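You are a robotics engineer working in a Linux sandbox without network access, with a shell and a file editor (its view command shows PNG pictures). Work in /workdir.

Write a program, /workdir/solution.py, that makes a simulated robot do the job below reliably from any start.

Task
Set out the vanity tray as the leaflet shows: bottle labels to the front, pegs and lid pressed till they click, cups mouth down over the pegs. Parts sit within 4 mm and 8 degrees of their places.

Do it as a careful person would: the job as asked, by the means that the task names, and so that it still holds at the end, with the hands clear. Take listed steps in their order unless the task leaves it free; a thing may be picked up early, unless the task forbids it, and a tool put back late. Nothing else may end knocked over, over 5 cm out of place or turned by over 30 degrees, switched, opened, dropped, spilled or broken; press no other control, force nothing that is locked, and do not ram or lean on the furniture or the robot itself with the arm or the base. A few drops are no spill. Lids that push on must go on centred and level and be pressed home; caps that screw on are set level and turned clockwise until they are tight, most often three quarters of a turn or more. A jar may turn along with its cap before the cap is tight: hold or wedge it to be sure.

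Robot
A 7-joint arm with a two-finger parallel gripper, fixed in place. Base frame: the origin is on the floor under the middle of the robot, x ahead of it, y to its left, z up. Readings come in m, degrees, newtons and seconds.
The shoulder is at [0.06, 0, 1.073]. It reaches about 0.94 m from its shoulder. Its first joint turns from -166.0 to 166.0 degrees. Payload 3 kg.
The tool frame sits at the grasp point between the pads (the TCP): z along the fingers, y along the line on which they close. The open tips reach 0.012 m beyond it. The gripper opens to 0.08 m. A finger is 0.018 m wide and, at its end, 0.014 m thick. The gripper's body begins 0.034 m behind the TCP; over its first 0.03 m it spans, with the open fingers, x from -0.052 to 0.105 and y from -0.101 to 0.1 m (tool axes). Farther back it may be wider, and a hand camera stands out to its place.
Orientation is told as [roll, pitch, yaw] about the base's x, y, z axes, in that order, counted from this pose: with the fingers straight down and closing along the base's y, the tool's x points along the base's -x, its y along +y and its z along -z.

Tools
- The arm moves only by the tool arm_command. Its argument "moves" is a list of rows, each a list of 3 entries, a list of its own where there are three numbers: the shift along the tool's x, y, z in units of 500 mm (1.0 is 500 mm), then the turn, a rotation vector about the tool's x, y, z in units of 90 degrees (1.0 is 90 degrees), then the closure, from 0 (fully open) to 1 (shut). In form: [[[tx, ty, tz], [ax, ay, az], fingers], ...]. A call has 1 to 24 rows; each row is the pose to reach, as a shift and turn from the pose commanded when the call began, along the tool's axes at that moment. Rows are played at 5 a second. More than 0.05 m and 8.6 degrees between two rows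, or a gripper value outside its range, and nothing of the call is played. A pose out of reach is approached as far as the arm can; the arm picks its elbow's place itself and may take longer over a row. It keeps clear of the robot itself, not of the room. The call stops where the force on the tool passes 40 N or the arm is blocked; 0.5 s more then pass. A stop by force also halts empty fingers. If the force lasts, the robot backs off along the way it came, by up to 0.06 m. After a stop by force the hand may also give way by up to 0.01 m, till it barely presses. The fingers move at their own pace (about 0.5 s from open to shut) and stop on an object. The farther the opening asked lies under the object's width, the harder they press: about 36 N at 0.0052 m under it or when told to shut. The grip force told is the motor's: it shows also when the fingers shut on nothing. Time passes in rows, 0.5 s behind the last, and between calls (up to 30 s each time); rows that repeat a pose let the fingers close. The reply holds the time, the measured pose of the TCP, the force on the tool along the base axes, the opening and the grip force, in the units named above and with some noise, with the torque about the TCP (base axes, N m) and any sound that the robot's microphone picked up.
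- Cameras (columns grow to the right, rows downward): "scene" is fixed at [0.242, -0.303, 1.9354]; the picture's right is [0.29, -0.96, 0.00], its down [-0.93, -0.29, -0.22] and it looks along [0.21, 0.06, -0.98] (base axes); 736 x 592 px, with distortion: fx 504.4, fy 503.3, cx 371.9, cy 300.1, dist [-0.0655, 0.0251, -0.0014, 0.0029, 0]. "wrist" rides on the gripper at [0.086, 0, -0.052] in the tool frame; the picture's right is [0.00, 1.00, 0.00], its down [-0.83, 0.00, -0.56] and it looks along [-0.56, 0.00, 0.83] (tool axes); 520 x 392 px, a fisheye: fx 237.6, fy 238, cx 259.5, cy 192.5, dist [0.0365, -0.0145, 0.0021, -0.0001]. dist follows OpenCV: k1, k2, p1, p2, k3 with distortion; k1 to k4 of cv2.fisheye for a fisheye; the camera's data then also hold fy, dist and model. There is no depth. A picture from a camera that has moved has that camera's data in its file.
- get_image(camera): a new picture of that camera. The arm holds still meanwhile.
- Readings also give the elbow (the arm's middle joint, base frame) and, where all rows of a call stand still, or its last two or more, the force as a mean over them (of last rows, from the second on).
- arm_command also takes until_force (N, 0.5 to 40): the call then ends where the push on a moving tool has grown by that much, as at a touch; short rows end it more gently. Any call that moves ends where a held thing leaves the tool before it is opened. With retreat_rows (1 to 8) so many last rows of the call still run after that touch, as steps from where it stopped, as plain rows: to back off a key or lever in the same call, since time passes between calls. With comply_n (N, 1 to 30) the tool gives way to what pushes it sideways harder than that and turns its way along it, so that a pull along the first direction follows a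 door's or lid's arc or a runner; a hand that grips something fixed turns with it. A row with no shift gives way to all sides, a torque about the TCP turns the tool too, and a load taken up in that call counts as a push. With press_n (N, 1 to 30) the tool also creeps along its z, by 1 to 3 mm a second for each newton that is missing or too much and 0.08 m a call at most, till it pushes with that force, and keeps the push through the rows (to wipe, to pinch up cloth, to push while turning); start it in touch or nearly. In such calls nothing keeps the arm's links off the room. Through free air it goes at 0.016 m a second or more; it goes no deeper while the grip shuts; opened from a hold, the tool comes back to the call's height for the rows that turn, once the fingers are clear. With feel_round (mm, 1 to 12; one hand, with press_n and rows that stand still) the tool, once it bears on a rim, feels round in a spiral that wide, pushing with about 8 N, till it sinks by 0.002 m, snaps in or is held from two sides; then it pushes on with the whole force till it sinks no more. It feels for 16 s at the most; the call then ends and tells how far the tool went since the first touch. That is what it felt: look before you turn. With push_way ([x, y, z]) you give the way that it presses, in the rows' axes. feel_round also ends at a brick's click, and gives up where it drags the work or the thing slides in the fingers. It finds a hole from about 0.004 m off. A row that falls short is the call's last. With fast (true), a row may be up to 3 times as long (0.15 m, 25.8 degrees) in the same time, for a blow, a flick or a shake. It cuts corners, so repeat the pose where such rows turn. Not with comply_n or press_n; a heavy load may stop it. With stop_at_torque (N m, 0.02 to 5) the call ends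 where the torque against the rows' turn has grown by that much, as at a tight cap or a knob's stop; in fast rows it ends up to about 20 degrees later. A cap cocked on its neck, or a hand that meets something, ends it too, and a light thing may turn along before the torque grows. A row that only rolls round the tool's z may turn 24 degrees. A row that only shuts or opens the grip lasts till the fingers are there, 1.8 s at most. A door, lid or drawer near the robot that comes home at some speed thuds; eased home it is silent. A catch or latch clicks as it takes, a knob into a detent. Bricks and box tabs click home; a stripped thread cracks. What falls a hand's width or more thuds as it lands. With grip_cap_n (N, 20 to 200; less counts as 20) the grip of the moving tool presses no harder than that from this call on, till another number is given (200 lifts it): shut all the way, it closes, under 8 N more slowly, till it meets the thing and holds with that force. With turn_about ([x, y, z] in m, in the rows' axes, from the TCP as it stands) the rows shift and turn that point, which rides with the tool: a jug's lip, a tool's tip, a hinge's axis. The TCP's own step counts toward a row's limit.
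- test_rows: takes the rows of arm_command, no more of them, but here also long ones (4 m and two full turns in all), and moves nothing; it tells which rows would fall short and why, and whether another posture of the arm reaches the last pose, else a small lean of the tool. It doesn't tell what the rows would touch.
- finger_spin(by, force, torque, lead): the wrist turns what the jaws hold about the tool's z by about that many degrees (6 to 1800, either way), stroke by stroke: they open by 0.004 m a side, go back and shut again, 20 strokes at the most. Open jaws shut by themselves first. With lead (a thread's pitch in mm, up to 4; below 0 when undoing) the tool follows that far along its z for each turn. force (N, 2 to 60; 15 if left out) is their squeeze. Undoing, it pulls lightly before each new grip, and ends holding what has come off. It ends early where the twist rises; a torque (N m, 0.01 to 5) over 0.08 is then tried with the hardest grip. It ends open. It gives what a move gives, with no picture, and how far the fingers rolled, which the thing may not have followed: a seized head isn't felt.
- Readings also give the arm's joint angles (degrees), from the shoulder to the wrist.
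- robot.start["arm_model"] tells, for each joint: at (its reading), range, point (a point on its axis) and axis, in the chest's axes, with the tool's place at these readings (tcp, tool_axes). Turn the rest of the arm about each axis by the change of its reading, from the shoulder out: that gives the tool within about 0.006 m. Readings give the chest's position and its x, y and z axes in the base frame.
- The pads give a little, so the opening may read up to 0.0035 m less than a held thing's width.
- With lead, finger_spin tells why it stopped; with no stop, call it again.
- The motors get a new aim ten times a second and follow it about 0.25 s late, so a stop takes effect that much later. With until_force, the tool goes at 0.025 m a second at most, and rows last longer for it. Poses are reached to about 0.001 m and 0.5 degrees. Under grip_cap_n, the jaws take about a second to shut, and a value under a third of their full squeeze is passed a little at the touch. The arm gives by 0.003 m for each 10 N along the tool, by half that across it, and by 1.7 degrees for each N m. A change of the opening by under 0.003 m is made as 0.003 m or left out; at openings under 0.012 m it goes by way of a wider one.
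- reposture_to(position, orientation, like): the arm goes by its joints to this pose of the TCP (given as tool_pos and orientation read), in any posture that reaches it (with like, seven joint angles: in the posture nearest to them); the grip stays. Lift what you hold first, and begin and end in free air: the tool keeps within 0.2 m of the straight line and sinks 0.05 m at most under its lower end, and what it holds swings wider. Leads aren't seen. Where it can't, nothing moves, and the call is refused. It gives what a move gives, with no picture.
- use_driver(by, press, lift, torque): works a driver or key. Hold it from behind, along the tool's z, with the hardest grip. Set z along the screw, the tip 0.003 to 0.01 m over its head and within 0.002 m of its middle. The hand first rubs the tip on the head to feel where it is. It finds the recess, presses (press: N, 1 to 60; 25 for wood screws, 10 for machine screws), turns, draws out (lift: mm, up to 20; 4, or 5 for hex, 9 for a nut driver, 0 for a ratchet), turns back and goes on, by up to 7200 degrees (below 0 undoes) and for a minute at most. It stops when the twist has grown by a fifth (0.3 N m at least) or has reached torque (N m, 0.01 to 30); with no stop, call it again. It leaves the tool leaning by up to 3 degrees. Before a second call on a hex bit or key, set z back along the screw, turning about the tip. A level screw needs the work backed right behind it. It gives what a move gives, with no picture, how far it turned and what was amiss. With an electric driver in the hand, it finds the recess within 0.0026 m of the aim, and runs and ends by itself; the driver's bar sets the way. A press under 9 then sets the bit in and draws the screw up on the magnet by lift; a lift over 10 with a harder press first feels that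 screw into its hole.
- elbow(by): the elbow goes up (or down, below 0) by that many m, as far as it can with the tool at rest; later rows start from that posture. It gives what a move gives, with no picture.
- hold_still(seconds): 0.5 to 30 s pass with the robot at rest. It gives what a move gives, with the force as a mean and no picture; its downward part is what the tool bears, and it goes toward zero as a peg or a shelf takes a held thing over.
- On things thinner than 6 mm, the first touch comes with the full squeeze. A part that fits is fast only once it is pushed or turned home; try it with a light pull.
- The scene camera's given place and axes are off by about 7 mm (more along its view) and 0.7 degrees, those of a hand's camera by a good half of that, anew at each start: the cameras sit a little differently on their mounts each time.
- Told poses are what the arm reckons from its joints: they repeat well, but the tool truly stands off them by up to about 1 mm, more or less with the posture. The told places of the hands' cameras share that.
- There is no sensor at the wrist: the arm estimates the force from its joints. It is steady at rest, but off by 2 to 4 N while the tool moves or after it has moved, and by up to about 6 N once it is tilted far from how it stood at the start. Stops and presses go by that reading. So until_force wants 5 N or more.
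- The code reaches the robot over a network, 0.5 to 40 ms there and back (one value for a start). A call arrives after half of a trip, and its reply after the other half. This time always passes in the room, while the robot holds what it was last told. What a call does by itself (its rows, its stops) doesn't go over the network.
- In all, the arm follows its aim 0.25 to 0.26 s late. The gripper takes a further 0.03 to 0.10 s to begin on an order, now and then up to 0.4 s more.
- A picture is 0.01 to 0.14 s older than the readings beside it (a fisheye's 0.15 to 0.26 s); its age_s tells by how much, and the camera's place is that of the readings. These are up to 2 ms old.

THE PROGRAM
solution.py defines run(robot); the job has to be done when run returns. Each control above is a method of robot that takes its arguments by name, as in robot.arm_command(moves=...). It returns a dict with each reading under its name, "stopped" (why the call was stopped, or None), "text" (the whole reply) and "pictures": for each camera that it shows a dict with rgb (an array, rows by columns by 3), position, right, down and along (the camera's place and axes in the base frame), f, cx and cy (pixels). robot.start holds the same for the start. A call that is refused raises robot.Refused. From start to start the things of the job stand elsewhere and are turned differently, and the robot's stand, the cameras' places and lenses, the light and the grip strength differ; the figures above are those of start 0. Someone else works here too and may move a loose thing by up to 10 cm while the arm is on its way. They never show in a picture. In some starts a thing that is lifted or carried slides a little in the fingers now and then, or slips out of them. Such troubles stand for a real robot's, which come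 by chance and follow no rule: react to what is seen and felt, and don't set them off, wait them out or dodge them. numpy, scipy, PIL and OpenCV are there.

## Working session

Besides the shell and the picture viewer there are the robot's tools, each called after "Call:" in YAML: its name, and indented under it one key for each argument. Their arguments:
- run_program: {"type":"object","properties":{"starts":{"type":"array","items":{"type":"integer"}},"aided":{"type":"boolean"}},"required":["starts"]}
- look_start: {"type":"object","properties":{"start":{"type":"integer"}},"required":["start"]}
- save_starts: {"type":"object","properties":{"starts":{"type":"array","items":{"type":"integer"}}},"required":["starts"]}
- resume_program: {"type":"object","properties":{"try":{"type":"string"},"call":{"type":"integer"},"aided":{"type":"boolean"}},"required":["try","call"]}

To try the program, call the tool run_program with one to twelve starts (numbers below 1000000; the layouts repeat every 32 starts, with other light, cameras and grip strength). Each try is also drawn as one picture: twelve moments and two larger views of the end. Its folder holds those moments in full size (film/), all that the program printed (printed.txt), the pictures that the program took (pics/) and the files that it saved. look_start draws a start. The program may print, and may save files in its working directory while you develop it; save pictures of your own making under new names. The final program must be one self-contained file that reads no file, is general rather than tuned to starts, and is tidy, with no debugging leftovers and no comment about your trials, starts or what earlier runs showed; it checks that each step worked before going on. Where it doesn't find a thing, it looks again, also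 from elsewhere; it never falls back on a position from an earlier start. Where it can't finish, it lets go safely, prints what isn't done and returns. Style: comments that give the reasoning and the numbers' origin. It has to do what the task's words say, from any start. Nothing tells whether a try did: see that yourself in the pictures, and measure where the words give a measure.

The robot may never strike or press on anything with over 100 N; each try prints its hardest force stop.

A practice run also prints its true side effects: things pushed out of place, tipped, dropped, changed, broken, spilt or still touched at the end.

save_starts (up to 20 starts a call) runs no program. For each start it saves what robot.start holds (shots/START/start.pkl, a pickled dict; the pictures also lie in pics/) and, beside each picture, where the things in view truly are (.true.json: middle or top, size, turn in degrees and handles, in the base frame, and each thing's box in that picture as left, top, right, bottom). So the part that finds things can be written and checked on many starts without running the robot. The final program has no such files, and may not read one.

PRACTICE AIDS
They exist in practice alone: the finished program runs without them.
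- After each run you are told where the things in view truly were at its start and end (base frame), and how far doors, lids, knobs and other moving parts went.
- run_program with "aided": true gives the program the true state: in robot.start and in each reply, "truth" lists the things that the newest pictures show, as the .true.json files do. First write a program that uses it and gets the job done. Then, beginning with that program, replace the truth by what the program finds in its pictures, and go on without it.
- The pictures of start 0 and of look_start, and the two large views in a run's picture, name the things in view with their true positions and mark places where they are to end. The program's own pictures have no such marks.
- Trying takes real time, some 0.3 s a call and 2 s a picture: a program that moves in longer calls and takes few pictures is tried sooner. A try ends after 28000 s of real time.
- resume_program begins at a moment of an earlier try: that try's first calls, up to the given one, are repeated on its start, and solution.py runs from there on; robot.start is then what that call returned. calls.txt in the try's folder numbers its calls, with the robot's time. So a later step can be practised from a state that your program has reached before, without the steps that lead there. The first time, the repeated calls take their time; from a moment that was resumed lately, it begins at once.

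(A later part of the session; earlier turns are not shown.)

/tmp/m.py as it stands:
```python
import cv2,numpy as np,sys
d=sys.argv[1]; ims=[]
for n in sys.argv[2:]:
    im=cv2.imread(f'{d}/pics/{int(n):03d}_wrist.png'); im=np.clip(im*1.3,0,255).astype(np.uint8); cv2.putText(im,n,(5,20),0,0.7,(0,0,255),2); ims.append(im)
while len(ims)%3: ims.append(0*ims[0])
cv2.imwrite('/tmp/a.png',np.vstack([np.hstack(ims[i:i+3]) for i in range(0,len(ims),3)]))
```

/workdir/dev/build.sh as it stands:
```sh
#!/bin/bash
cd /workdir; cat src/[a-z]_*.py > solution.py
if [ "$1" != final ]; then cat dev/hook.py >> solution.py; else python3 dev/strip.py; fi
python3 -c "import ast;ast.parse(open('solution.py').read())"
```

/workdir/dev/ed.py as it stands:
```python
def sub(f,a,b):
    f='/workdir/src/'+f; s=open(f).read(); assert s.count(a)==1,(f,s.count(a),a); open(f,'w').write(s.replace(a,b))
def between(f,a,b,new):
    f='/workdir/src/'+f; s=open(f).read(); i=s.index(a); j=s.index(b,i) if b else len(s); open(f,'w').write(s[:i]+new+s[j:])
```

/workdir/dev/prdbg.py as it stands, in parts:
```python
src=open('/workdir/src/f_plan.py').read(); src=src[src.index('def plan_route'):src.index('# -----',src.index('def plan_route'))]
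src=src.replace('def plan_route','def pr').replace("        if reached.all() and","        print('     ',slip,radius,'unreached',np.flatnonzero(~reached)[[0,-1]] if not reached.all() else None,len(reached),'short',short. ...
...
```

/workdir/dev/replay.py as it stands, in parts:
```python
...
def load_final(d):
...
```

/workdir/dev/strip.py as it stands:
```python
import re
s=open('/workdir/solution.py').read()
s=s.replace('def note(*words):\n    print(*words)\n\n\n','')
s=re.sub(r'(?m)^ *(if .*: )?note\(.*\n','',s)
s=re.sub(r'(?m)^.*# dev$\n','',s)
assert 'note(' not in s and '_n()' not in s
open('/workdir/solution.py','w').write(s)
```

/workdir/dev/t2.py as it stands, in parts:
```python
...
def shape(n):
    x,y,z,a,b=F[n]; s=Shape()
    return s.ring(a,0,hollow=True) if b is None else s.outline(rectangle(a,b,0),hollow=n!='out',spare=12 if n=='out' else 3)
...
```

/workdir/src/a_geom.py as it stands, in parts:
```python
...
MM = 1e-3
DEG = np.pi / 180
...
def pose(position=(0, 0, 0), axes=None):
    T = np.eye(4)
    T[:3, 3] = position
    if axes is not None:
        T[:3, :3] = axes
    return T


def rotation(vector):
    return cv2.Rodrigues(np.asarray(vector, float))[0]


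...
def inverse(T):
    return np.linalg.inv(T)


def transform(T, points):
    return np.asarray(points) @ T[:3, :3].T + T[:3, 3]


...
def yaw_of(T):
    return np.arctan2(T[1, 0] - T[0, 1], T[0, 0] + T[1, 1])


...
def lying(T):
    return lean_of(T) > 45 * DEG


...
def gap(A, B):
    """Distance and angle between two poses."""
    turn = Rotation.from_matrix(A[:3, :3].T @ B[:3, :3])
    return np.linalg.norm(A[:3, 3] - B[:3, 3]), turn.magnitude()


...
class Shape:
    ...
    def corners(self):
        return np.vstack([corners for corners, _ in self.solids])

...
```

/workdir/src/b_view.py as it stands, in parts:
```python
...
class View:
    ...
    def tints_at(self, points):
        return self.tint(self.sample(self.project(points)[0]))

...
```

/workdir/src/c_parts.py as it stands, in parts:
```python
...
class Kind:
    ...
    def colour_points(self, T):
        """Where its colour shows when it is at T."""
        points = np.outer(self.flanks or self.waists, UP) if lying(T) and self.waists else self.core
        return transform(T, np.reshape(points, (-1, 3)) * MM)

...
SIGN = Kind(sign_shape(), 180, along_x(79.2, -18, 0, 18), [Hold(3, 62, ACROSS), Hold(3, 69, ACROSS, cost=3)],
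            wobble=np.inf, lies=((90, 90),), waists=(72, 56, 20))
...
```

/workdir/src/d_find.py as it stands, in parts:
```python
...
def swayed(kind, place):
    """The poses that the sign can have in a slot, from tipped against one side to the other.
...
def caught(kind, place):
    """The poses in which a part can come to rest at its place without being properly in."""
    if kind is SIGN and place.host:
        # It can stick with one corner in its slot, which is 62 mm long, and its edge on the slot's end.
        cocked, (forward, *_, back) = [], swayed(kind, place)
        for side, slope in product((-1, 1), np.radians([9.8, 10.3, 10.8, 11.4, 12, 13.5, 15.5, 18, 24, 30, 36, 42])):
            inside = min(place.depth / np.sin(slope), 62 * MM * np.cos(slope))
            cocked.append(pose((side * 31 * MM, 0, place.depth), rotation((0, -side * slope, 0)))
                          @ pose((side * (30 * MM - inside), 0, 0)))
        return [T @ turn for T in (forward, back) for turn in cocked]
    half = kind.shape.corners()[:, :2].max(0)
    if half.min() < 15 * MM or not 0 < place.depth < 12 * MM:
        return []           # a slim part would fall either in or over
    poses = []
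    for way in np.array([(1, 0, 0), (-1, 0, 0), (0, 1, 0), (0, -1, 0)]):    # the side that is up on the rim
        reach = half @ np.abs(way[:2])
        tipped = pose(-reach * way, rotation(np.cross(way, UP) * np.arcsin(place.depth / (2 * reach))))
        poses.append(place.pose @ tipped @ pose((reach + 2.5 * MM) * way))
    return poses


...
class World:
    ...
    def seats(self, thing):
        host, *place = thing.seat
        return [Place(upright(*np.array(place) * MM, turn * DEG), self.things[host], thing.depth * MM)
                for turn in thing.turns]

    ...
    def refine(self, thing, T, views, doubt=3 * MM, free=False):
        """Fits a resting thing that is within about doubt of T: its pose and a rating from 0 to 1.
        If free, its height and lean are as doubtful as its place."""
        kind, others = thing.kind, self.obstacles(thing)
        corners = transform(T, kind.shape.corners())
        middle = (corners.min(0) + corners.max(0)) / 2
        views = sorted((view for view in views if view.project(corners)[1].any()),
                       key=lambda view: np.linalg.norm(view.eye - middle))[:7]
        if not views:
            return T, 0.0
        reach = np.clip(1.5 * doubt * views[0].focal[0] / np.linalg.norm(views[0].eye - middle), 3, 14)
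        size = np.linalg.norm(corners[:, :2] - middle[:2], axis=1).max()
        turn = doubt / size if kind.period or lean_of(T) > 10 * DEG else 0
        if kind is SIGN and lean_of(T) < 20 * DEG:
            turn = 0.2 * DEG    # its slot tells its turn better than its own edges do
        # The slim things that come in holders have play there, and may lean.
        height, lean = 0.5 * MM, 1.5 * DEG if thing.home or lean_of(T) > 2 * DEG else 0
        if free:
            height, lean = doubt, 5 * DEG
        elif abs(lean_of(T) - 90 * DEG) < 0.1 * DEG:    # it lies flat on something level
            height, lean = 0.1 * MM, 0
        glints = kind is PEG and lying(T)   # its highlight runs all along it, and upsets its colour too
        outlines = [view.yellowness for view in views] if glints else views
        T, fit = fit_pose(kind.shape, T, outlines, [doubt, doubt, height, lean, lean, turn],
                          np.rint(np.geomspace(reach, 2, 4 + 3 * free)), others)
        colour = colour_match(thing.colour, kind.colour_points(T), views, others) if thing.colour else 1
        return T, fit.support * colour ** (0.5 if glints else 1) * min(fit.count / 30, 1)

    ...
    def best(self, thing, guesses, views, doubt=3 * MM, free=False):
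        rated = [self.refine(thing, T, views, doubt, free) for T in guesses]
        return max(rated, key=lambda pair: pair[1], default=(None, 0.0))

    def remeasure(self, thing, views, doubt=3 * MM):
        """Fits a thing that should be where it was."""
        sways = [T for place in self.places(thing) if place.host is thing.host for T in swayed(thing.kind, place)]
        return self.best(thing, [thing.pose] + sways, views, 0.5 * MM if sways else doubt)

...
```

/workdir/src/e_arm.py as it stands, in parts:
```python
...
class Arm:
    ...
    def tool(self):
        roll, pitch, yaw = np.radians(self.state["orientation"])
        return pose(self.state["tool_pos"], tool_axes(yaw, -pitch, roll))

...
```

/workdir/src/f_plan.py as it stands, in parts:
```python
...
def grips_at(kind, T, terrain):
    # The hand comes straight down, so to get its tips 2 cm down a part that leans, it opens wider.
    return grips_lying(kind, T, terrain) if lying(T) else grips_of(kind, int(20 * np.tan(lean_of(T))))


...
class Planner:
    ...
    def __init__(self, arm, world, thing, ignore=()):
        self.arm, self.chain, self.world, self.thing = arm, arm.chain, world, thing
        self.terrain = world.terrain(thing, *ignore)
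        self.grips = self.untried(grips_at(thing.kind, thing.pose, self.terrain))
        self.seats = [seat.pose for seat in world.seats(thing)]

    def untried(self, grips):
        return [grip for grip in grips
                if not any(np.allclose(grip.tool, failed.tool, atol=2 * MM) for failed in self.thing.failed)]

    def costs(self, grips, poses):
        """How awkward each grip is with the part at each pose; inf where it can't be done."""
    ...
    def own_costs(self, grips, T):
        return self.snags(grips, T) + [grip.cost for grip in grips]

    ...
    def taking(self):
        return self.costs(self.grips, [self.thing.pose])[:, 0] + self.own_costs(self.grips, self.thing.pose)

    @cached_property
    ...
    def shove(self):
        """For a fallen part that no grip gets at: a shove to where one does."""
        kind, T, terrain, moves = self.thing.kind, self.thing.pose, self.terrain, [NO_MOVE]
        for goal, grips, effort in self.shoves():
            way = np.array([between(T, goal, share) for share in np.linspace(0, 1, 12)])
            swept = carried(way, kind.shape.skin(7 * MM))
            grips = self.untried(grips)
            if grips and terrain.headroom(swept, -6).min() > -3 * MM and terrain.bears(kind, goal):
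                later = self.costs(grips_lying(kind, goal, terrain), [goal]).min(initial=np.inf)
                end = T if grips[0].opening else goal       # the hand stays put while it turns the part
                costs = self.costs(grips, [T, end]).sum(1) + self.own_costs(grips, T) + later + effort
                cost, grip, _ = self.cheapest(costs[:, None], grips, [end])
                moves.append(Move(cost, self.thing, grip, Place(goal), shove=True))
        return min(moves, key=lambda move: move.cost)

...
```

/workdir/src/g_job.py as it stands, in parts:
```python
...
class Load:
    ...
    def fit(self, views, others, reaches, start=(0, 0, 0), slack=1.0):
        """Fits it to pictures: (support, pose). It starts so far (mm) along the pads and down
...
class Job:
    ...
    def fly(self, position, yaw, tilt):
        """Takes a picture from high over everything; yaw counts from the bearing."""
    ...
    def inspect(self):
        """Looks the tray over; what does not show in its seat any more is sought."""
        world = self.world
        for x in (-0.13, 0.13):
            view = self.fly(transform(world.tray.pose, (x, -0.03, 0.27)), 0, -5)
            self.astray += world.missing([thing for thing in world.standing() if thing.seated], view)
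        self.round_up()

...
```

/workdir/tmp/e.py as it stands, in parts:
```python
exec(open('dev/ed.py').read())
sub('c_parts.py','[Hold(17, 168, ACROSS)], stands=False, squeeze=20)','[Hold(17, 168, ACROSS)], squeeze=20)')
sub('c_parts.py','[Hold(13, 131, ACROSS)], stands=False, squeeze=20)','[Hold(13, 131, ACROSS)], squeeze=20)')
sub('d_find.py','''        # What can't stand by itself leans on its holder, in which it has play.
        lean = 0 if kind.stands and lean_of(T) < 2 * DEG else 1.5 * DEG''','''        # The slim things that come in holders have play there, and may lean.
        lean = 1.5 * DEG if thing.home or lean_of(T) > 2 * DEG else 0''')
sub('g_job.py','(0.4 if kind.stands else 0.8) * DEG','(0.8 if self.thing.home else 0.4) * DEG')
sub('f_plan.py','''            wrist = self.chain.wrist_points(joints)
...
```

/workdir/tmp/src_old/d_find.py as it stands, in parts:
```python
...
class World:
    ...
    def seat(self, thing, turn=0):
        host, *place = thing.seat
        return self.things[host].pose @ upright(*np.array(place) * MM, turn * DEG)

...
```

```bash
cd /workdir; cat > /tmp/e2.py <<'EOF'
exec(open('dev/ed.py').read())
between('d_find.py','''        cocked, (forward, *_, back) = [], swayed(kind, place)''','''    half = kind.shape.corners()''','''        cocked = [pose((side * 31 * MM, 0, place.depth), rotation((0, -side * np.arcsin(place.depth / inside), 0)))
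                  @ pose((side * (30 * MM - inside), 0, 0))
                  for side, inside in product((-1, 1), np.arange(59, 14, -4) * MM)]
        sways = swayed(kind, place)
        return [T @ turn for T in sways[:5:2] + sways[:-6:-2] for turn in cocked]
''')
sub('d_find.py','''        return T, fit.support * colour ** (0.5''','''        if kind is SIGN and thing.host is self.tray and not lying(T):
            # Its print can pass for its top edge, but that is as bright as the counter and its face is not.
            colour *= np.clip(1.1 + 2 * np.mean([view.tints_at(kind.colour_points(T))[:, 2] for view in views]), 0.4, 1)
        return T, fit.support * colour ** (0.5''')
EOF
python3 /tmp/e2.py; dev/build.sh >/dev/null; cat > /tmp/s13.py <<'EOF'
exec(open('/workdir/dev/replay.py').read())
np.set_printoptions(precision=1,suppress=True,linewidth=200)
def seat_all(W,names=None):
    for t in W.things.values():
        if t.seat and (names is None or t.name in names):
            t.pose=W.seats(t)[0].pose; t.host=W.things[t.seat[0]]; t.seated=True; t.clicked=True
for s in range(22,32):
    W,view,calls=load_final('runs/044_start%d'%s); seat_all(W)
    v=view(calls[-1],0.03)
    T,r=W.refine(W.tray,W.tray.pose,[v],1.5*MM); v.camera=W.tray.pose@inverse(T)@v.camera
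    th=W.things['sign']; place=W.seats(th)[0]
    T1,r1=W.remeasure(th,[v],1.5*MM)
    t0=time.time(); T2,r2=W.best(th,caught(SIGN,place),[v],1.5*MM)
    print(s,'%.2f %.2f'%(r1,r2),(inverse(place.pose)@T1)[:3,3]*1000,'%.1f'%(gap(T1,place.pose)[1]/DEG),(inverse(place.pose)@T2)[:3,3]*1000,Rotation.from_matrix((inverse(place.pose)@T2)[:3,:3]).as_rotvec()/DEG,'%.1fs'%(time.time()-t0), transform(inverse(place.pose),v.eye)*1000, transform(inverse(place.pose),v.tool[:3,3])*1000, round(yaw_of(W.tray.pose)/DEG))
EOF
python3 /tmp/s13.py
```

```text
22 0.58 0.30 [-0.1  0.1  0. ] 3.3 [-13.8  -1.5   6.3] [-4.3 12.2 -0.4] 2.2s [-74.8 -33.3 326. ] [-14.5  24.2 260.9] -90
23 0.55 0.29 [ 0.1 -0.5  0. ] 4.6 [-2.4 -0.2  5.1] [5.1 9.5 0.5] 2.2s [-57.3 -40.4 327.7] [-14.5  24.7 262. ] -45
24 0.77 0.22 [0.2 0.3 0.1] 3.3 [15.1 -0.9  6.4] [ -4.3 -11.4   0.5] 2.3s [-25.5 -58.1 319.2] [-13.7  22.9 260.2] -90
25 0.68 0.17 [-0.1  0.1  0. ] 3.5 [-14.6  -0.8   6.3] [-4.4 12.3 -0.5] 2.3s [-55.3 -45.9 319.4] [-13.   23.1 258.8] -45
26 0.57 0.21 [0.  0.1 0. ] 4.1 [ 2.9 -0.   5.1] [ 5.1 -8.6 -0.5] 2.4s [-70.  -37.7 327. ] [-14.4  23.2 259.7] -45
27 0.37 0.62 [ 0.1 -0.5  0. ] 5.9 [-5.8  1.5  5.5] [-3.7 10.8 -0.3] 2.3s [-50.9 -49.3 320.6] [-14.   24.1 261.4] -45
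28 0.56 0.15 [0.1 0.  0. ] 3.7 [13.9 -0.9  6.3] [  5.5 -13.   -0.5] 2.4s [-66.2 -30.3 319.1] [-13.7  25.3 262.1] -90
29 0.71 0.26 [0.1 0.1 0. ] 3.7 [3.6 0.2 5.1] [ 3.9 -8.9 -0.4] 2.4s [-33.9 -50.6 322.6] [-13.5  24.9 260.9] -45
30 0.68 0.26 [-0.   0.2 -0. ] 2.8 [2.6 0.1 5.1] [ 6.2 -9.9 -0.5] 2.4s [-52.3 -45.1 317.7] [-14.7  24.3 261.3] -45
31 0.65 0.20 [ 0.1 -0.1  0. ] 4.4 [3.6 0.7 5.1] [ 7.1 -8.3 -0.7] 2.4s [-45.  -49.5 316.9] [-12.9  23.4 259.6] -45
```

```bash
cd /workdir; cat > /tmp/e3.py <<'EOF'
exec(open('dev/ed.py').read())
between('d_find.py','''        cocked = [pose((side * 31 * MM''','''    half = kind.shape.corners()''','''        cocked, sways = [], swayed(kind, place)
        for side, slope in product((-1, 1), np.arcsin(10 / np.arange(59, 14, -4))):     # 4 mm apart along it
            inside = min(place.depth / np.sin(slope), 62 * MM * np.cos(slope))
            cocked.append(pose((side * 31 * MM, 0, place.depth), rotation((0, -side * slope, 0)))
                          @ pose((side * (30 * MM - inside), 0, 0)))
        return [T @ turn for T in sways[:5:2] + sways[:-6:-2] for turn in cocked]
''')
sub('d_find.py','''kind is SIGN and thing.host is self.tray and not lying(T):''','''kind is SIGN and not lying(T) and gap(T, self.seats(thing)[0].pose)[0] < 0.05:''')
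sub('d_find.py','''            colour *= np.clip(1.1 + 2 * np.mean([view.tints_at(kind.colour_points(T))[:, 2] for view in views]), 0.4, 1)
''','''            light = np.mean([view.tints_at(kind.colour_points(T))[:, 2] for view in views])
            colour *= np.clip(1.1 + 2 * light, 0.4, 1)
''')
# planner
sub('f_plan.py','''        self.grips = self.untried(grips_at(thing.kind, thing.pose, self.terrain))
''','''        self.grips = grips_at(thing.kind, thing.pose, self.terrain)
''')
sub('f_plan.py','''    def untried(self, grips):
        return [grip for grip in grips
                if not any(np.allclose(grip.tool, failed.tool, atol=2 * MM) for failed in self.thing.failed)]
''','''    def failures(self, grip):
        return sum(np.allclose(grip.tool, failed.tool, atol=2 * MM) for failed in self.thing.failed)
''')
sub('f_plan.py','''        return self.costs(self.grips, [self.thing.pose])[:, 0] + self.own_costs(self.grips, self.thing.pose)
''','''        # A grip that has failed is tried again only if there is no other as good.
        doubts = [12 * self.failures(grip) for grip in self.grips]
        return self.costs(self.grips, [self.thing.pose])[:, 0] + self.own_costs(self.grips, self.thing.pose) + doubts
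''')
sub('f_plan.py','''            grips = self.untried(grips)
''','''            grips = [grip for grip in grips if not self.failures(grip)]
''')
EOF
python3 /tmp/e3.py; dev/build.sh >/dev/null; python3 dev/lint.py; timeout 400 python3 /tmp/s9.py
```

```text
import base64
const _follow
long 1142 133 if rating < 0.25: note(f"   review {thing.name} {rating:.2f} at {np.linalg.norm(core.mean(0) - view.eye):.2f}", _n())
long 2225 211 note(f"   relocate {thing.name} {sighting.rating:.2f}", sighting.pose is not None and (sighting.pose[:3, 3] - near[:3, 3]) * 1000, 0 if sighting.pose 
long 2288 124 note(f"  hover {rating:.2f}", 1000 * (T[:3, 3] - planned[:3, 3]), round(wrap(yaw_of(T) - yaw_of(planned)) / DEG, 1))
long 2291 122 if len(doubles) > 1: note(f"  alike {counts[0]:.0f} {max(counts):.0f} {np.median(counts):.0f}", np.argmax(counts))
long 2339 143 note(f"  closed w{arm.width * 1000:.1f} f{arm.state['gripper_force']} s{support:.2f} r{rival:.2f}", 1000 * (load.pose - before)[:3, 3])
long 2399 127 note(f"  gauge {support:.2f}", 1000 * (held - before)[:3, 3], f"slid {rival:.2f}", 1000 * (slid - before)[:3, 3], _n())
long 2414 137 note(f"  refit {support:.2f} turned {rival:.2f}", 1000 * (turned - load.pose)[:3, 3], round(gap(turned, load.pose)[1] / DEG))
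long 2455 132 note("  lowered", 1000 * offset[:2], 1000 * (arm.tool - home)[:3, 3], "of", place.depth * 1000, arm.state["ft_force"], _n())
long 2526 137 note(f"  after {rating:.2f} rival {rival:.2f}", 1000 * (T[:3, 3] - place.pose[:3, 3]), round(gap(T, place.pose)[1] / DEG, 1))
long 2601 237 note(move.thing.name, "seat" if move.place.host else "SHOVE" if move.shove else "ASIDE", "cost %.1f" % move.cost, "w", move.grip.hold.width, (tool_ang
long 2662 564 _TN={'caddy':'amenity caddy','dispenser':'hand wash dispenser','yellow carton':'shower cap carton','pink carton':'cotton bud carton','teal kit':'teal 
long 2669 152 if len(_LOG["calls"]) > 1300 + 100 * _DROPS or sum(x.startswith("TROUBLE") for x in _NOTES) > 7 + 2 * _DROPS: raise SystemError("dev guard")
long 2672 138 rows = kw["moves"]; k = min(int(np.random.default_rng(_n()).choice([2, 2, 3, 3, 3, 4, 4, 5, 5, 6, 8, 12])), len(rows) - 5)
long 2674 142 kw = dict(moves=rows[:k] + [[r[0], r[1], wide] for r in (rows[k], rows[k + 1], rows[k + 2], rows[k + 2])] + [rows[k + 2]] * 4)
long 2675 167 _t0 = _time.time(); out = getattr(s.r, n)(**kw); _e = _T.setdefault(n, [0, 0.0]); _e[0] += 1; _e[1] += _time.time() - _t0; out['wall'] = _time.time() 
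long 2676 127 if dropping: out["stopped"] = "DROPPED in row %d: the held thing left the tool" % k; note("   at", out["tool_pos"])
long 2679 136 _LOG["pics"].append(dict(width=j.arm.width, tool=j.arm.tool, truth=out.get("truth"), call=_n() + 1, camera=kw["camera"],
long 2680 141 poses={k: t.pose for k, t in j.world.things.items()}, holding=j.load and j.load.thing.name, held=j.load and j.load.pose))
long 2683 177 if out.get("stopped") and "as much as was asked" not in out["stopped"] and "bears again" not in out["stopped"]: note("   STOPPED", out["stopped"][:70]
long 2696 124 t = self.world.things[k]; t.pose, t.host, t.seated, t.label = p, host and self.world.things[host], seated, label
long 2705 167 _LOG["states"].setdefault(thing.name, dict(call=_n(), start=st, arm=({k: v for k, v in a.state.items() if k not in ("pictures", "truth")}, a.opening, 
long 2706 149 counter=w.counter, extent=w.extent.points, things={k: (t.pose, t.host and t.host.name, t.seated, t.label) for k, t in w.things.items()}))
long 2722 295 if t["name"] == _TN.get(thing.name) and "centre" in t: note("   TRUTH", thing.name, t["centre"], "tilt", t["tilt"], "yaw", t["yaw"], t["foot_top_z"], 
long 2733 133 note('TIMES', round(_time.time() - _t0), 'cpu', round(_time.process_time()), {k: (v[0], round(v[1])) for k, v in _T.items()})
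long 2735 170 _LOG.update(base=_BASE, mount=j.arm.mount, tray=j.world.tray.pose, counter=j.world.counter, start={k: v for k, v in j.arm.robot.start.items() if k != 
long 2749 175 self.arm.follow([shifted(self.arm.aimed, [*rng.uniform(-0.02, 0.02, 2), -0.012]) @ stepped([0, 0, 0, 0, (18 if tool_angles(self.arm.tool)[1] < 0 else 
2755 lines
== (0.611, 0.519) [ 0.9 -0.5  0. ]
 direct cost 8.3 seat [735.  249.5 774.3] [  0.   0. 100.] take [150.  24.   0.] set [-134.9  -66.    -0. ] waist 53
 stand none
 rescue cost 8.3 seat [735.  249.5 774.3] [  0.   0. 100.] take [150.  24.   0.] set [-134.9  -66.    -0. ] waist 53
  n direct 1 5.4s
 direct cost 20.3 seat [735.  249.5 774.3] [  0.   0. 100.] take [150.  24.   0.] set [-134.9  -66.    -0. ] waist 53
 stand none
 rescue cost 20.3 seat [735.  249.5 774.3] [  0.   0. 100.] take [150.  24.   0.] set [-134.9  -66.    -0. ] waist 53
  n direct 1 5.6s
 direct cost 32.3 seat [735.  249.5 774.3] [  0.   0. 100.] take [150.  24.   0.] set [-134.9  -66.    -0. ] waist 53
 stand none
 rescue cost 32.3 seat [735.  249.5 774.3] [  0.   0. 100.] take [150.  24.   0.] set [-134.9  -66.    -0. ] waist 53
  n direct 1 5.5s
== (0.627, 0.501) [-0.9  0.5  0. ]
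 direct cost 5.5 seat [735.  249.5 774.3] [  0.   0. 100.] take [-30.  24.   0.] set [-134.9  -66.    -0. ] waist 53
 stand none
 rescue cost 5.5 seat [735.  249.5 774.3] [  0.   0. 100.] take [-30.  24.   0.] set [-134.9  -66.    -0. ] waist 53
  n direct 1 5.7s
 direct cost 17.5 seat [735.  249.5 774.3] [  0.   0. 100.] take [-30.  24.   0.] set [-134.9  -66.    -0. ] waist 53
 stand none
 rescue cost 17.5 seat [735.  249.5 774.3] [  0.   0. 100.] take [-30.  24.   0.] set [-134.9  -66.    -0. ] waist 53
  n direct 1 5.2s
 direct cost 29.5 seat [735.  249.5 774.3] [  0.   0. 100.] take [-30.  24.   0.] set [-134.9  -66.    -0. ] waist 53
 stand none
 rescue cost 29.5 seat [735.  249.5 774.3] [  0.   0. 100.] take [-30.  24.   0.] set [-134.9  -66.    -0. ] waist 53
  n direct 1 5.5s
== (0.627, 0.501) [ 0.9 -0.5  0. ]
 direct none
 stand none
 rescue cost 6.6 lie [775.  -85.  747.2] [-50.  -86.6   0. ] take [150.  -0.   0.] set [60. -0.  0.] waist 53
  n direct 0 16.1s
== (0.623, 0.503) [-0.9  0.5  0. ]
 direct cost 5.5 seat [735.  249.5 774.3] [  0.   0. 100.] take [-30.  24.   0.] set [-134.9  -66.    -0. ] waist 53
 stand none
 rescue cost 5.5 seat [735.  249.5 774.3] [  0.   0. 100.] take [-30.  24.   0.] set [-134.9  -66.    -0. ] waist 53
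  n direct 1 5.1s
 direct cost 17.5 seat [735.  249.5 774.3] [  0.   0. 100.] take [-30.  24.   0.] set [-134.9  -66.    -0. ] waist 53
 stand none
 rescue cost 17.5 seat [735.  249.5 774.3] [  0.   0. 100.] take [-30.  24.   0.] set [-134.9  -66.    -0. ] waist 53
  n direct 1 5.5s
 direct cost 29.5 seat [735.  249.5 774.3] [  0.   0. 100.] take [-30.  24.   0.] set [-134.9  -66.    -0. ] waist 53
 stand none
 rescue cost 29.5 seat [735.  249.5 774.3] [  0.   0. 100.] take [-30.  24.   0.] set [-134.9  -66.    -0. ] waist 53
  n direct 1 5.9s
```

```bash
cd /workdir; cat > /tmp/e4.py <<'EOF'
exec(open('dev/ed.py').read())
sub('f_plan.py','''        # A grip that has failed is tried again only if there is no other as good.
        doubts = [12 * self.failures(grip) for grip in self.grips]
''','''        # A grip can fail by chance, so it is tried again if there is no good other; but not for ever.
        doubts = [12 * count if count < 3 else np.inf for count in map(self.failures, self.grips)]
''')
sub('g_job.py','''        for x in (-0.13, 0.13):
            view = self.fly(transform(world.tray.pose, (x, -0.03, 0.27)), 0, -5)
''','''        for station in ((-0.13, -0.03, 0.27), (-0.05, 0.04, 0.32), (0.13, -0.03, 0.27)):
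            view = self.fly(transform(world.tray.pose, station), 0, -5)
''')
EOF
python3 /tmp/e4.py; grep -h "after" runs/03[5-9]*/printed.txt runs/04[0-3]*/printed.txt | grep rival | awk '{m=($2>$4)?$2:$4; print m}' | sort -n | head -30 | tr '\n' ' '; grep -h "after" runs/03[5-9]*/printed.txt runs/04[0-3]*/printed.txt | grep -c rival; grep -B14 -A3 "after 0.1" runs/03[5-9]*/printed.txt runs/04[0-3]*/printed.txt | grep -E "cost|after" | cut -c1-150 | head -50; cat dev/only.py
```

```text
0
import sys
s=open('/workdir/solution.py').read()
open('/workdir/solution.py','w').write(s.replace('_ONLY = []','_ONLY = %r'%sys.argv[1:]))
```

```bash
cd /workdir; ls runs/043_start224; head -c 600 runs/043_start224/printed.txt; cat dev/m.py | head -20; ls dev
```

```text
calls.txt
film
film.png
log.pkl
notes.txt
pics
printed.txt
solution.py
left peg: the left peg slipped out of the fingers.
right peg: the right peg slipped out of the fingers.
Not done: left cup, right cup, jar, lid, caddy, yellow carton, pink carton, orange kit, comb, teal kit, dispenser, dish, soap, shampoo, conditioner, shower gel, body lotion, sign.
import cv2,numpy as np,sys,glob,os,pickle
d=sys.argv[1]; ims=[]
L=pickle.load(open(d+'/log.pkl','rb'))
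fs=sorted(glob.glob(d+'/pics/*_wrist.png'),key=lambda f:int(os.path.basename(f).split('_')[0]))
metas=[m for m in L['pics'] if m['camera']=='wrist']; fs=fs[len(fs)-len(metas):]
by={m['call']:f for m,f in zip(metas,fs)}
for n in sys.argv[2:]:
    k=min(by,key=lambda c:abs(c-int(n)))
    im=cv2.imread(by[k]); im=np.clip(im*1.3,0,255).astype(np.uint8); cv2.putText(im,str(k),(5,20),0,0.7,(0,0,255),2); ims.append(im)
while len(ims)%3: ims.append(0*ims[0])
cv2.imwrite('/tmp/a.png',np.vstack([np.hstack(ims[i:i+3]) for i in range(0,len(ims),3)]))
bot.py
brief.py
build.sh
calls.py
cam.py
carry.py
common.py
drop.py
dropall.sh
dropnotes.sh
ed.py
explore_lib.py
fall.py
hook.py
late.py
lint.py
m.py
m2.py
mc.py
mcw.py
mf.py
mont.py
moves.py
only.py
prdbg.py
probe.sh
rect.py
rel.py
replay.py
resume.py
show.py
signs.py
slides.py
state.py
stats.py
story.py
strip.py
t1.py
t10.py
t11.py
t12.py
t13.py
t14.py
t15.py
t16.py
t17.py
t18.py
t19.py
t2.py
t20.py
t21.py
t22.py
t3.py
t30.py
t31.py
t32.py
t33.py
t34.py
t35.py
t36.py
t37.py
t38.py
t39.py
t4.py
t40.py
t41.py
t42.py
t43.py
t44.py
t45.py
t46.py
t47.py
t48.py
t49.py
t5.py
t50.py
t51.py
t52.py
t53.py
t54.py
t55.py
t56.py
t57.py
t58.py
t59.py
t6.py
t60.py
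t61.py
t62.py
t63.py
t64.py
t65.py
t66.py
t67.py
t68.py
t7.py
t70.py
t71.py
t72.py
t73.py
t74.py
t8.py
t9.py
```

```bash
cd /workdir; python3 - <<'EOF'
import glob,re
n=0
for f in sorted(glob.glob('runs/03[0-9]*/notes.txt')+glob.glob('runs/04*/notes.txt')):
    L=open(f).read().split('\n'); cur=''
    for i,l in enumerate(L):
        if ' cost ' in l: cur=l[:34]
        m=re.match(r'\s+after (\S+) rival (\S+)',l)
        if m and not L[i+1].strip().startswith('after'):
            n+=1
            if max(float(m[1]),float(m[2]))<0.24: print(f[5:18],cur,l[:60],'|',L[i+1][:70])
print(n)
EOF
```

```text
033_start12/n jar ASIDE cost 18.2 w 47.999676146   after 0.13 rival 0.00 [ 1.8 -0.6 -0. ] 0.2 | jar ASIDE cost 3.9 w 48.00098816635155 [ -0. -62.] call 275
034_start64/n comb seat cost 4.3 w 13 [-0. 16.]    after 0.22 rival 0.00 [-0.1 -0.4  0.1] 1.0 | teal kit seat cost 0.0 w 17 [-1.  0.] call 271
034_start64/n sign seat cost 1.6 w 3 [-179.   24   after 0.21 rival 0.23 [-0.5  0.2  0.5] 3.3 | sign seat cost 0.0 w 3 [-91.  12.] call 480
034_start78/n soap ASIDE cost 3.3 w 34 [127.  -8   after 0.21 rival 0.00 [-0.5 -0.5 -0. ] 0.9 | soap seat cost 2.1 w 54 [59. 16.] call 389
034_start83/n comb seat cost 4.3 w 13 [49. 16.]    after 0.23 rival 0.00 [-0.3 -0.   0. ] 2.8 | teal kit seat cost 0.0 w 17 [47.  0.] call 321
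035_start78/n comb seat cost 3.3 w 13 [179.  16.   after 0.23 rival 0.00 [-0.  0. -0.] 0.3 | teal kit seat cost 0.0 w 17 [45. -0.] call 416
035_start78/n body lotion ASIDE cost 12.1 w 27.9   after 0.21 rival 0.00 [-1.6  0.2 -0. ] 2.3 | body lotion ASIDE cost 11.8 w 27.97718638767477 [52. 16.] call 1009
035_start78/n conditioner ASIDE cost 5.6 w 28.00   after 0.23 rival 0.00 [-0.2 -0.8 -0. ] 0.4 | conditioner ASIDE cost 4.1 w 28.000745174617524 [150. -48.] call 1267
039_start133/ comb seat cost 2.9 w 13 [42. 24.]    after 0.21 rival 0.00 [ 0.3 -0.2  0.4] 1.3 | teal kit seat cost 0.0 w 17 [43.  0.] call 277
039_start134/ comb seat cost 4.3 w 13 [46. 16.]    after 0.22 rival 0.00 [0.4 0.6 0. ] 0.9 | teal kit seat cost 0.0 w 17 [44. -0.] call 358
039_start135/ comb seat cost 2.6 w 13 [180.  24.   after 0.22 rival 0.00 [-0.5 -0.2  0.1] 1.9 | teal kit seat cost 0.0 w 17 [-0. -1.] call 396
039_start137/ soap seat cost 7.5 w 54 [32.  8.]    after 0.21 rival 0.00 [ 0.4 -0.2 -0. ] 0.0 | soap seat cost 7.0 w 54 [34.  8.] call 482
039_start140/ comb seat cost 3.6 w 13 [49. 24.]    after 0.22 rival 0.00 [0.7 1.1 0. ] 3.7 | teal kit seat cost 0.4 w 17 [-132.   -8.] call 305
039_start141/ comb seat cost 4.3 w 13 [45. 16.]    after 0.22 rival 0.00 [0.4 0.7 0. ] 1.9 | teal kit seat cost 0.0 w 17 [45.  0.] call 286
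039_start149/ jar ASIDE cost 10.1 w 48.000988166   after 0.21 rival 0.00 [-1.2  3.9  0. ] 0.3 | jar ASIDE cost 4.7 w 48.00098816635155 [-0. 32.] call 202
039_start149/ caddy ASIDE cost 4.3 w 58 [97.  8.   after 0.23 rival 0.00 [-0.4 -0.1 -0.1] 0.2 | caddy seat cost 0.0 w 58 [90. -0.] call 343
039_start149/ comb seat cost 3.6 w 13 [44. 24.]    after 0.23 rival 0.00 [0.1 0.3 0.3] 4.8 | teal kit seat cost 0.0 w 17 [45.  0.] call 505
040_start162/ comb seat cost 3.6 w 13 [46. 24.]    after 0.21 rival 0.00 [-0.7  0.2 -0. ] 2.5 | teal kit seat cost 0.0 w 17 [45. -0.] call 282
041_start199/ comb seat cost 2.6 w 13 [-0. 24.]    after 0.23 rival 0.00 [0.4 0.5 0. ] 3.5 | teal kit seat cost 0.0 w 17 [30. -0.] call 382
041_start200/ comb seat cost 4.3 w 13 [44. 16.]    after 0.23 rival 0.00 [ 0.4 -0.   0.2] 0.7 | teal kit seat cost 0.0 w 17 [46.  0.] call 307
041_start203/ left peg seat cost 9.1 w 15.600068   after 0.14 rival 0.00 [0.6 1.4 0. ] 1.8 | left peg ASIDE cost 18.2 w 15.595214652845367 [-151.   12.] call 292
041_start204/ comb seat cost 3.6 w 13 [51. 24.]    after 0.20 rival 0.00 [0.4 0.3 0.1] 0.4 | teal kit seat cost 0.3 w 17 [-131.   -8.] call 284
041_start205/ comb seat cost 4.3 w 13 [45. 16.]    after 0.23 rival 0.00 [0.6 0.7 0. ] 2.4 | teal kit seat cost 0.0 w 17 [45.  0.] call 283
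1387
```

```bash
cd /workdir; dev/build.sh >/dev/null; python3 dev/only.py sign
```

```text
(no output)
```

Call:
run_program:
  starts: [27,23,26,30]
  aided: true

```text
start 27: the program ran to its end; ended at 228 s after 116 calls; force stops 0; side effects: none; picture: runs/046_start27/film.png
truly, at the start (base frame, m): hand wash dispenser middle [0.625, 0.619, 0.835], turned -39.0 degrees; amenity caddy middle [0.379, 0.499, 0.771], turned 43.0 degrees; shower cap carton middle [0.28, 0.492, 0.79], turned -123.0 degrees; cotton bud carton middle [0.18, 0.649, 0.79], turned 155.0 degrees; teal dental kit middle [0.325, 0.622, 0.84], turned 45.0 degrees; comb carton middle [0.297, 0.594, 0.82], turned 45.0 degrees; orange dental kit middle [0.273, 0.57, 0.84], turned 45.0 degrees; welcome sign middle [0.158, 0.454, 0.785], turned 45.0 degrees; rinse cup middle [0.707, 0.02, 0.782], turned -63.0 degrees; rinse cup middle [0.863, 0.105, 0.782], turned -57.0 degrees; shampoo miniature middle [0.443, 0.112, 0.781], turned -125.0 degrees; conditioner miniature middle [0.284, 0.229, 0.781], turned 83.0 degrees; shower gel miniature middle [0.552, 0.094, 0.781], turned -173.0 degrees; body lotion miniature middle [0.47, 0.19, 0.781], turned 22.0 degrees; china soap dish middle [0.26, 0.377, 0.751], turned -111.0 degrees; lavender soap middle [0.333, 0.276, 0.75], turned -42.0 degrees
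truly, at the end (base frame, m): hand wash dispenser middle [0.625, 0.619, 0.835], turned -39.0 degrees; amenity caddy middle [0.379, 0.499, 0.771], turned 43.0 degrees; shower cap carton middle [0.28, 0.492, 0.79], turned -123.0 degrees; cotton bud carton middle [0.18, 0.649, 0.79], turned 155.0 degrees; teal dental kit middle [0.325, 0.622, 0.84], turned 45.0 degrees; comb carton middle [0.297, 0.594, 0.82], turned 45.0 degrees; orange dental kit middle [0.273, 0.57, 0.84], turned 45.0 degrees; welcome sign middle [0.634, 0.147, 0.79], turned -45.0 degrees; rinse cup middle [0.707, 0.02, 0.782], turned -63.0 degrees; rinse cup middle [0.863, 0.105, 0.782], turned -57.0 degrees; shampoo miniature middle [0.443, 0.112, 0.781], turned -125.0 degrees; conditioner miniature middle [0.284, 0.229, 0.781], turned 83.0 degrees; shower gel miniature middle [0.552, 0.094, 0.781], turned -173.0 degrees; body lotion miniature middle [0.47, 0.19, 0.781], turned 22.0 degrees; china soap dish middle [0.26, 0.377, 0.751], turned -111.0 degrees; lavender soap middle [0.333, 0.276, 0.75], turned -42.0 degrees
Not done: left peg, right peg, left cup, right cup, jar, lid, caddy, yellow carton, pink carton, orange kit, comb, teal kit, dispenser, dish, soap, shampoo, conditioner, shower gel, body lotion.

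start 23: the program ran to its end; ended at 161 s after 82 calls; force stops 0; side effects: none; picture: runs/046_start23/film.png
truly, at the start (base frame, m): hand wash dispenser middle [0.608, 0.46, 0.835], turned -73.0 degrees; amenity caddy middle [0.178, 0.618, 0.771], turned 95.0 degrees; shower cap carton middle [0.325, 0.443, 0.79], turned -164.0 degrees; cotton bud carton middle [0.093, 0.481, 0.79], turned 82.0 degrees; teal dental kit middle [0.317, 0.591, 0.84], turned 44.0 degrees; comb carton middle [0.289, 0.564, 0.82], turned 44.0 degrees; orange dental kit middle [0.264, 0.54, 0.84], turned 44.0 degrees; welcome sign middle [0.147, 0.426, 0.785], turned 44.0 degrees; rinse cup middle [0.699, 0.019, 0.782], turned -39.0 degrees; rinse cup middle [0.812, 0.083, 0.782], turned -53.0 degrees; shampoo miniature middle [0.488, 0.006, 0.781], turned -72.0 degrees; conditioner miniature middle [0.285, 0.236, 0.781], turned -143.0 degrees; shower gel miniature middle [0.561, 0.029, 0.781], turned 169.0 degrees; body lotion miniature middle [0.396, 0.121, 0.781], turned 124.0 degrees; china soap dish middle [0.22, 0.29, 0.751], turned -13.0 degrees; lavender soap middle [0.266, 0.17, 0.75], turned -50.0 degrees
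truly, at the end (base frame, m): hand wash dispenser middle [0.608, 0.46, 0.835], turned -73.0 degrees; amenity caddy middle [0.178, 0.618, 0.771], turned 95.0 degrees; shower cap carton middle [0.325, 0.443, 0.79], turned -164.0 degrees; cotton bud carton middle [0.093, 0.481, 0.79], turned 82.0 degrees; teal dental kit middle [0.317, 0.591, 0.84], turned 44.0 degrees; comb carton middle [0.289, 0.564, 0.82], turned 44.0 degrees; orange dental kit middle [0.264, 0.54, 0.84], turned 44.0 degrees; welcome sign middle [0.598, 0.112, 0.79], turned -45.0 degrees; rinse cup middle [0.699, 0.019, 0.782], turned -39.0 degrees; rinse cup middle [0.812, 0.083, 0.782], turned -53.0 degrees; shampoo miniature middle [0.488, 0.006, 0.781], turned -72.0 degrees; conditioner miniature middle [0.285, 0.236, 0.781], turned -143.0 degrees; shower gel miniature middle [0.561, 0.029, 0.781], turned 169.0 degrees; body lotion miniature middle [0.396, 0.121, 0.781], turned 124.0 degrees; china soap dish middle [0.22, 0.29, 0.751], turned -13.0 degrees; lavender soap middle [0.266, 0.17, 0.75], turned -50.0 degrees
Not done: left peg, right peg, left cup, right cup, jar, lid, caddy, yellow carton, pink carton, orange kit, comb, teal kit, dispenser, dish, soap, shampoo, conditioner, shower gel, body lotion.

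start 26: the program ran to its end; ended at 165 s after 86 calls; force stops 0; side effects: none; picture: runs/046_start26/film.png
truly, at the start (base frame, m): hand wash dispenser middle [0.394, 0.287, 0.835], turned -45.0 degrees; amenity caddy middle [0.242, 0.521, 0.771], turned -140.0 degrees; shower cap carton middle [0.616, 0.456, 0.79], turned -114.0 degrees; cotton bud carton middle [0.413, 0.61, 0.79], turned 117.0 degrees; teal dental kit middle [0.424, 0.487, 0.84], turned 45.0 degrees; comb carton middle [0.396, 0.459, 0.82], turned 45.0 degrees; orange dental kit middle [0.372, 0.435, 0.84], turned 45.0 degrees; welcome sign middle [0.258, 0.319, 0.785], turned 45.0 degrees; rinse cup middle [0.806, -0.114, 0.782], turned -48.0 degrees; rinse cup middle [0.933, -0.076, 0.782], turned 170.0 degrees; shampoo miniature middle [0.517, 0.067, 0.781], turned -37.0 degrees; conditioner miniature middle [0.567, -0.001, 0.781], turned 25.0 degrees; shower gel miniature middle [0.661, -0.143, 0.781], turned -131.0 degrees; body lotion miniature middle [0.469, 0.036, 0.781], turned -17.0 degrees; china soap dish middle [0.291, 0.201, 0.751], turned -40.0 degrees; lavender soap middle [0.378, 0.174, 0.75], turned 57.0 degrees
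truly, at the end (base frame, m): hand wash dispenser middle [0.394, 0.287, 0.835], turned -45.0 degrees; amenity caddy middle [0.242, 0.521, 0.771], turned -140.0 degrees; shower cap carton middle [0.616, 0.456, 0.79], turned -114.0 degrees; cotton bud carton middle [0.413, 0.61, 0.79], turned 117.0 degrees; teal dental kit middle [0.424, 0.487, 0.84], turned 45.0 degrees; welcome sign middle [0.705, 0.006, 0.79], turned -45.0 degrees; rinse cup middle [0.806, -0.114, 0.782], turned -48.0 degrees; rinse cup middle [0.933, -0.076, 0.782], turned 170.0 degrees; shampoo miniature middle [0.517, 0.067, 0.781], turned -37.0 degrees; conditioner miniature middle [0.567, -0.001, 0.781], turned 25.0 degrees; shower gel miniature middle [0.661, -0.143, 0.781], turned -131.0 degrees; body lotion miniature middle [0.469, 0.036, 0.781], turned -17.0 degrees; china soap dish middle [0.291, 0.201, 0.751], turned -40.0 degrees; lavender soap middle [0.378, 0.174, 0.75], turned 57.0 degrees; cotton pad jar middle [0.62, -0.045, 0.768], turned -78.0 degrees; cup peg middle [0.872, -0.221, 0.785], turned -12.0 degrees
Not done: left peg, right peg, left cup, right cup, jar, lid, caddy, yellow carton, pink carton, orange kit, comb, teal kit, dispenser, dish, soap, shampoo, conditioner, shower gel, body lotion.

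start 30: the program ran to its end; ended at 165 s after 84 calls; force stops 0; side effects: none; picture: runs/046_start30/film.png
truly, at the start (base frame, m): hand wash dispenser middle [0.029, 0.479, 0.835], turned 142.0 degrees; amenity caddy middle [0.279, 0.434, 0.771], turned -163.0 degrees; shower cap carton middle [0.376, 0.517, 0.79], turned 71.0 degrees; cotton bud carton middle [0.401, 0.601, 0.79], turned -96.0 degrees; teal dental kit middle [0.29, 0.587, 0.84], turned 45.0 degrees; comb carton middle [0.261, 0.559, 0.82], turned 45.0 degrees; orange dental kit middle [0.237, 0.535, 0.84], turned 45.0 degrees; welcome sign middle [0.123, 0.419, 0.785], turned 45.0 degrees; rinse cup middle [0.716, -0.043, 0.782], turned -45.0 degrees; rinse cup middle [0.828, 0.063, 0.782], turned -55.0 degrees; shampoo miniature middle [0.407, 0.198, 0.781], turned -42.0 degrees; conditioner miniature middle [0.406, 0.081, 0.781], turned 173.0 degrees; shower gel miniature middle [0.56, 0.027, 0.781], turned -165.0 degrees; body lotion miniature middle [0.463, 0.016, 0.781], turned 141.0 degrees; china soap dish middle [0.175, 0.295, 0.751], turned -44.0 degrees; lavender soap middle [0.273, 0.204, 0.75], turned 2.0 degrees
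truly, at the end (base frame, m): hand wash dispenser middle [0.029, 0.479, 0.835], turned 142.0 degrees; amenity caddy middle [0.279, 0.434, 0.771], turned -163.0 degrees; shower cap carton middle [0.376, 0.517, 0.79], turned 71.0 degrees; cotton bud carton middle [0.401, 0.601, 0.79], turned -96.0 degrees; teal dental kit middle [0.29, 0.587, 0.84], turned 45.0 degrees; comb carton middle [0.261, 0.559, 0.82], turned 45.0 degrees; orange dental kit middle [0.237, 0.535, 0.84], turned 45.0 degrees; welcome sign middle [0.598, 0.112, 0.79], turned -45.0 degrees; rinse cup middle [0.716, -0.043, 0.782], turned -45.0 degrees; rinse cup middle [0.828, 0.063, 0.782], turned -55.0 degrees; shampoo miniature middle [0.407, 0.198, 0.781], turned -42.0 degrees; conditioner miniature middle [0.406, 0.081, 0.781], turned 173.0 degrees; shower gel miniature middle [0.56, 0.027, 0.781], turned -165.0 degrees; body lotion miniature middle [0.463, 0.016, 0.781], turned 141.0 degrees; china soap dish middle [0.175, 0.295, 0.751], turned -44.0 degrees; lavender soap middle [0.273, 0.204, 0.75], turned 2.0 degrees
Not done: left peg, right peg, left cup, right cup, jar, lid, caddy, yellow carton, pink carton, orange kit, comb, teal kit, dispenser, dish, soap, shampoo, conditioner, shower gel, body lotion.
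```

```bash
cd /workdir; for s in 27 23 26 30; do echo == $s; cut -c1-170 runs/046_start$s/notes.txt | grep -v -E "TRUTH|host"; done
```

```text
== 27
calibrated 0.977 [-0.7 -0.4  0.8]
calibrated 0.976 [ 0. -0. -0.]
   search rack 0.00 1 0.54
   search peg block 0.00 1 0.68
   search jar 0.00 1 0.57
   search lid 0.00 1 0.53
   search caddy 0.00 1 0.68
   black [151, -56, -23, 0]
   search yellow carton 0.00 1 0.83
   search pink carton 0.00 1 0.54
   search dispenser 0.00 1 0.60
   search soap 0.00 1 0.72
   search shampoo 0.00 1 0.77
   search shower gel 0.00 1 0.70
   search body lotion 0.00 1 0.76
   search left cup 0.00 1 0.71
   search right cup 0.00 1 0.70
   search dish 0.00 1 0.66
   search conditioner 0.00 1 0.81
sign seat cost 0.0 w 3 [45. -0.] call 33
  latest 0.84
  holder 0.76 [ 0.3  0.7 -0.1]
  hover 0.77 [0.7 0.5 0.2] 0.3
  closed w2.4 f21.7 s0.57 r0.70 [-0.  -0.4 -0. ]
  felt -0.2 52
  lowered [0. 0.] [ 0.6 -0.   0.1] of 10.0 [-1.6, 1.1, 0.2] 56
  after 0.75 rival 0.47 [-0.4 -0.7  0.1] 11.2
  after 0.79 rival 0.25 [-0.3 -0.6  0.4] 10.9
  after 0.74 rival 0.31 [-0.1 -0.6  0.5] 10.6
sign seat cost 0.0 w 3 [-45.  -0.] call 70
  latest 0.41
  holder 0.88 [-0.2 -0.2  0.2]
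  hover 0.51 [-0.4 -0.4 -0.2] -0.0
  closed w2.8 f22.0 s0.72 r0.80 [-0.   0.2 -0. ]
  felt 0.1 86
  lowered [0. 0.] [-0.1 -0.1  0.4] of 10.0 [-1.3, 0.4, 0.1] 90
  after 0.79 rival 0.24 [1.  0.6 0.4] 2.4
TIMES 221 cpu 49 {'arm_command': (72, 113), 'get_image': (39, 30), 'reposture_to': (5, 5)}
== 23
calibrated 0.986 [-1.1 -0.2  0.1]
calibrated 0.989 [ 0. -0. -0.]
   search rack 0.00 1 0.61
   search peg block 0.00 1 0.63
   search jar 0.00 1 0.45
   search lid 0.00 1 0.59
   search caddy 0.00 1 0.39
   black [7, -247, 0, 0]
   search yellow carton 0.00 1 0.80
   search pink carton 0.00 1 0.74
   search dispenser 0.00 1 0.63
   search soap 0.00 1 0.72
   search shampoo 0.00 1 0.61
   search shower gel 0.00 1 0.66
   search body lotion 0.00 1 0.68
   search left cup 0.00 1 0.61
   search right cup 0.00 1 0.43
   search dish 0.00 1 0.61
   search conditioner 0.00 1 0.59
sign seat cost 0.0 w 3 [44. -0.] call 33
  latest 0.66
  holder 0.81 [ 0.5  0.4 -0. ]
  hover 0.68 [ 0.5  0.6 -0.1] -0.1
  closed w2.4 f30.9 s0.81 r0.91 [ 0.  -0.1 -0. ]
  felt -0.2 52
  lowered [0. 0.] [ 0.4 -0.7 -0.5] of 10.0 [0.6, 0.6, 2.0] 56
  after 0.77 rival 0.38 [ 1.3  0.4 -0.4] 2.7
TIMES 164 cpu 33 {'arm_command': (47, 79), 'get_image': (30, 23), 'reposture_to': (5, 4)}
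== 26
calibrated 0.979 [-0.5 -0.3  0.1]
calibrated 0.98 [ 0.  -0.   0.1]
   search rack 0.00 1 0.58
   search peg block 0.00 1 0.48
   search jar 0.00 1 0.47
   search lid 0.00 1 0.47
   search caddy 0.00 1 0.49
   black [29, 0, -64, 0]
   search yellow carton 0.00 1 0.75
   search pink carton 0.00 1 0.48
   search dispenser 0.00 1 0.43
   search soap 0.00 1 0.68
   search shampoo 0.00 1 0.70
   search shower gel 0.00 1 0.65
   search body lotion 0.00 1 0.71
   search left cup 0.00 1 0.64
   search right cup 0.00 1 0.57
   search dish 0.00 1 0.65
   search conditioner 0.00 1 0.62
sign seat cost 3.6 w 3 [-135.   -0.] call 33
  latest 0.66
  holder 0.76 [-0.   0.8 -0.2]
  hover 0.58 [-0.6  1.3 -0. ] -0.2
  closed w2.6 f36.1 s0.93 r0.83 [-0.  -0.4 -0. ]
  felt 0.2 53
  lowered [0. 0.] [-0.2 -0.1  0.2] of 10.0 [1.6, 3.4, -0.3] 57
  after 0.60 rival 0.35 [-0.3 -0.2  0. ] 3.3
TIMES 159 cpu 33 {'arm_command': (50, 78), 'get_image': (30, 22), 'reposture_to': (6, 3)}
== 30
calibrated 0.99 [-0.9 -0.5 -0.1]
calibrated 0.99 [-0. -0. -0.]
   search rack 0.00 1 0.61
   search peg block 0.00 1 0.60
   search jar 0.00 1 0.58
   search lid 0.00 1 0.55
   search caddy 0.00 1 0.47
   black [104, -6, -77, 0]
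   search yellow carton 0.00 1 0.77
   search pink carton 0.00 1 0.81
   search dispenser 0.00 1 0.44
   search soap 0.00 1 0.74
   search shampoo 0.00 1 0.72
   search shower gel 0.00 1 0.78
   search body lotion 0.00 1 0.80
   search left cup 0.00 1 0.73
   search right cup 0.00 1 0.67
   search dish 0.00 1 0.61
   search conditioner 0.00 1 0.68
sign seat cost 11.4 w 3 [-134.   32.] call 33
  latest 0.70
  holder 0.71 [-0.4  0.3  0.3]
  hover 0.64 [-0.1 -0.1  0.5] 0.3
  closed w2.2 f41.5 s0.57 r0.60 [ 0.  -0.2 -0. ]
  felt 0.7 53
  lowered [0. 0.] [ 0.2 -0.1  0.8] of 10.0 [0.6, 1.7, 2.8] 57
  after 0.72 rival 0.50 [1.5 0.5 0.8] 1.9
TIMES 159 cpu 34 {'arm_command': (50, 74), 'get_image': (30, 24), 'reposture_to': (4, 3)}
```

```bash
cd /workdir; cp -r src bak/src_047; dev/build.sh final; python3 dev/lint.py; cp solution.py bak/final_047.py; ls runs shots | grep -E "(start)?30[0-9]$"; grep -n "note\|# dev" solution.py
```

```text
unused run
2611 lines
```

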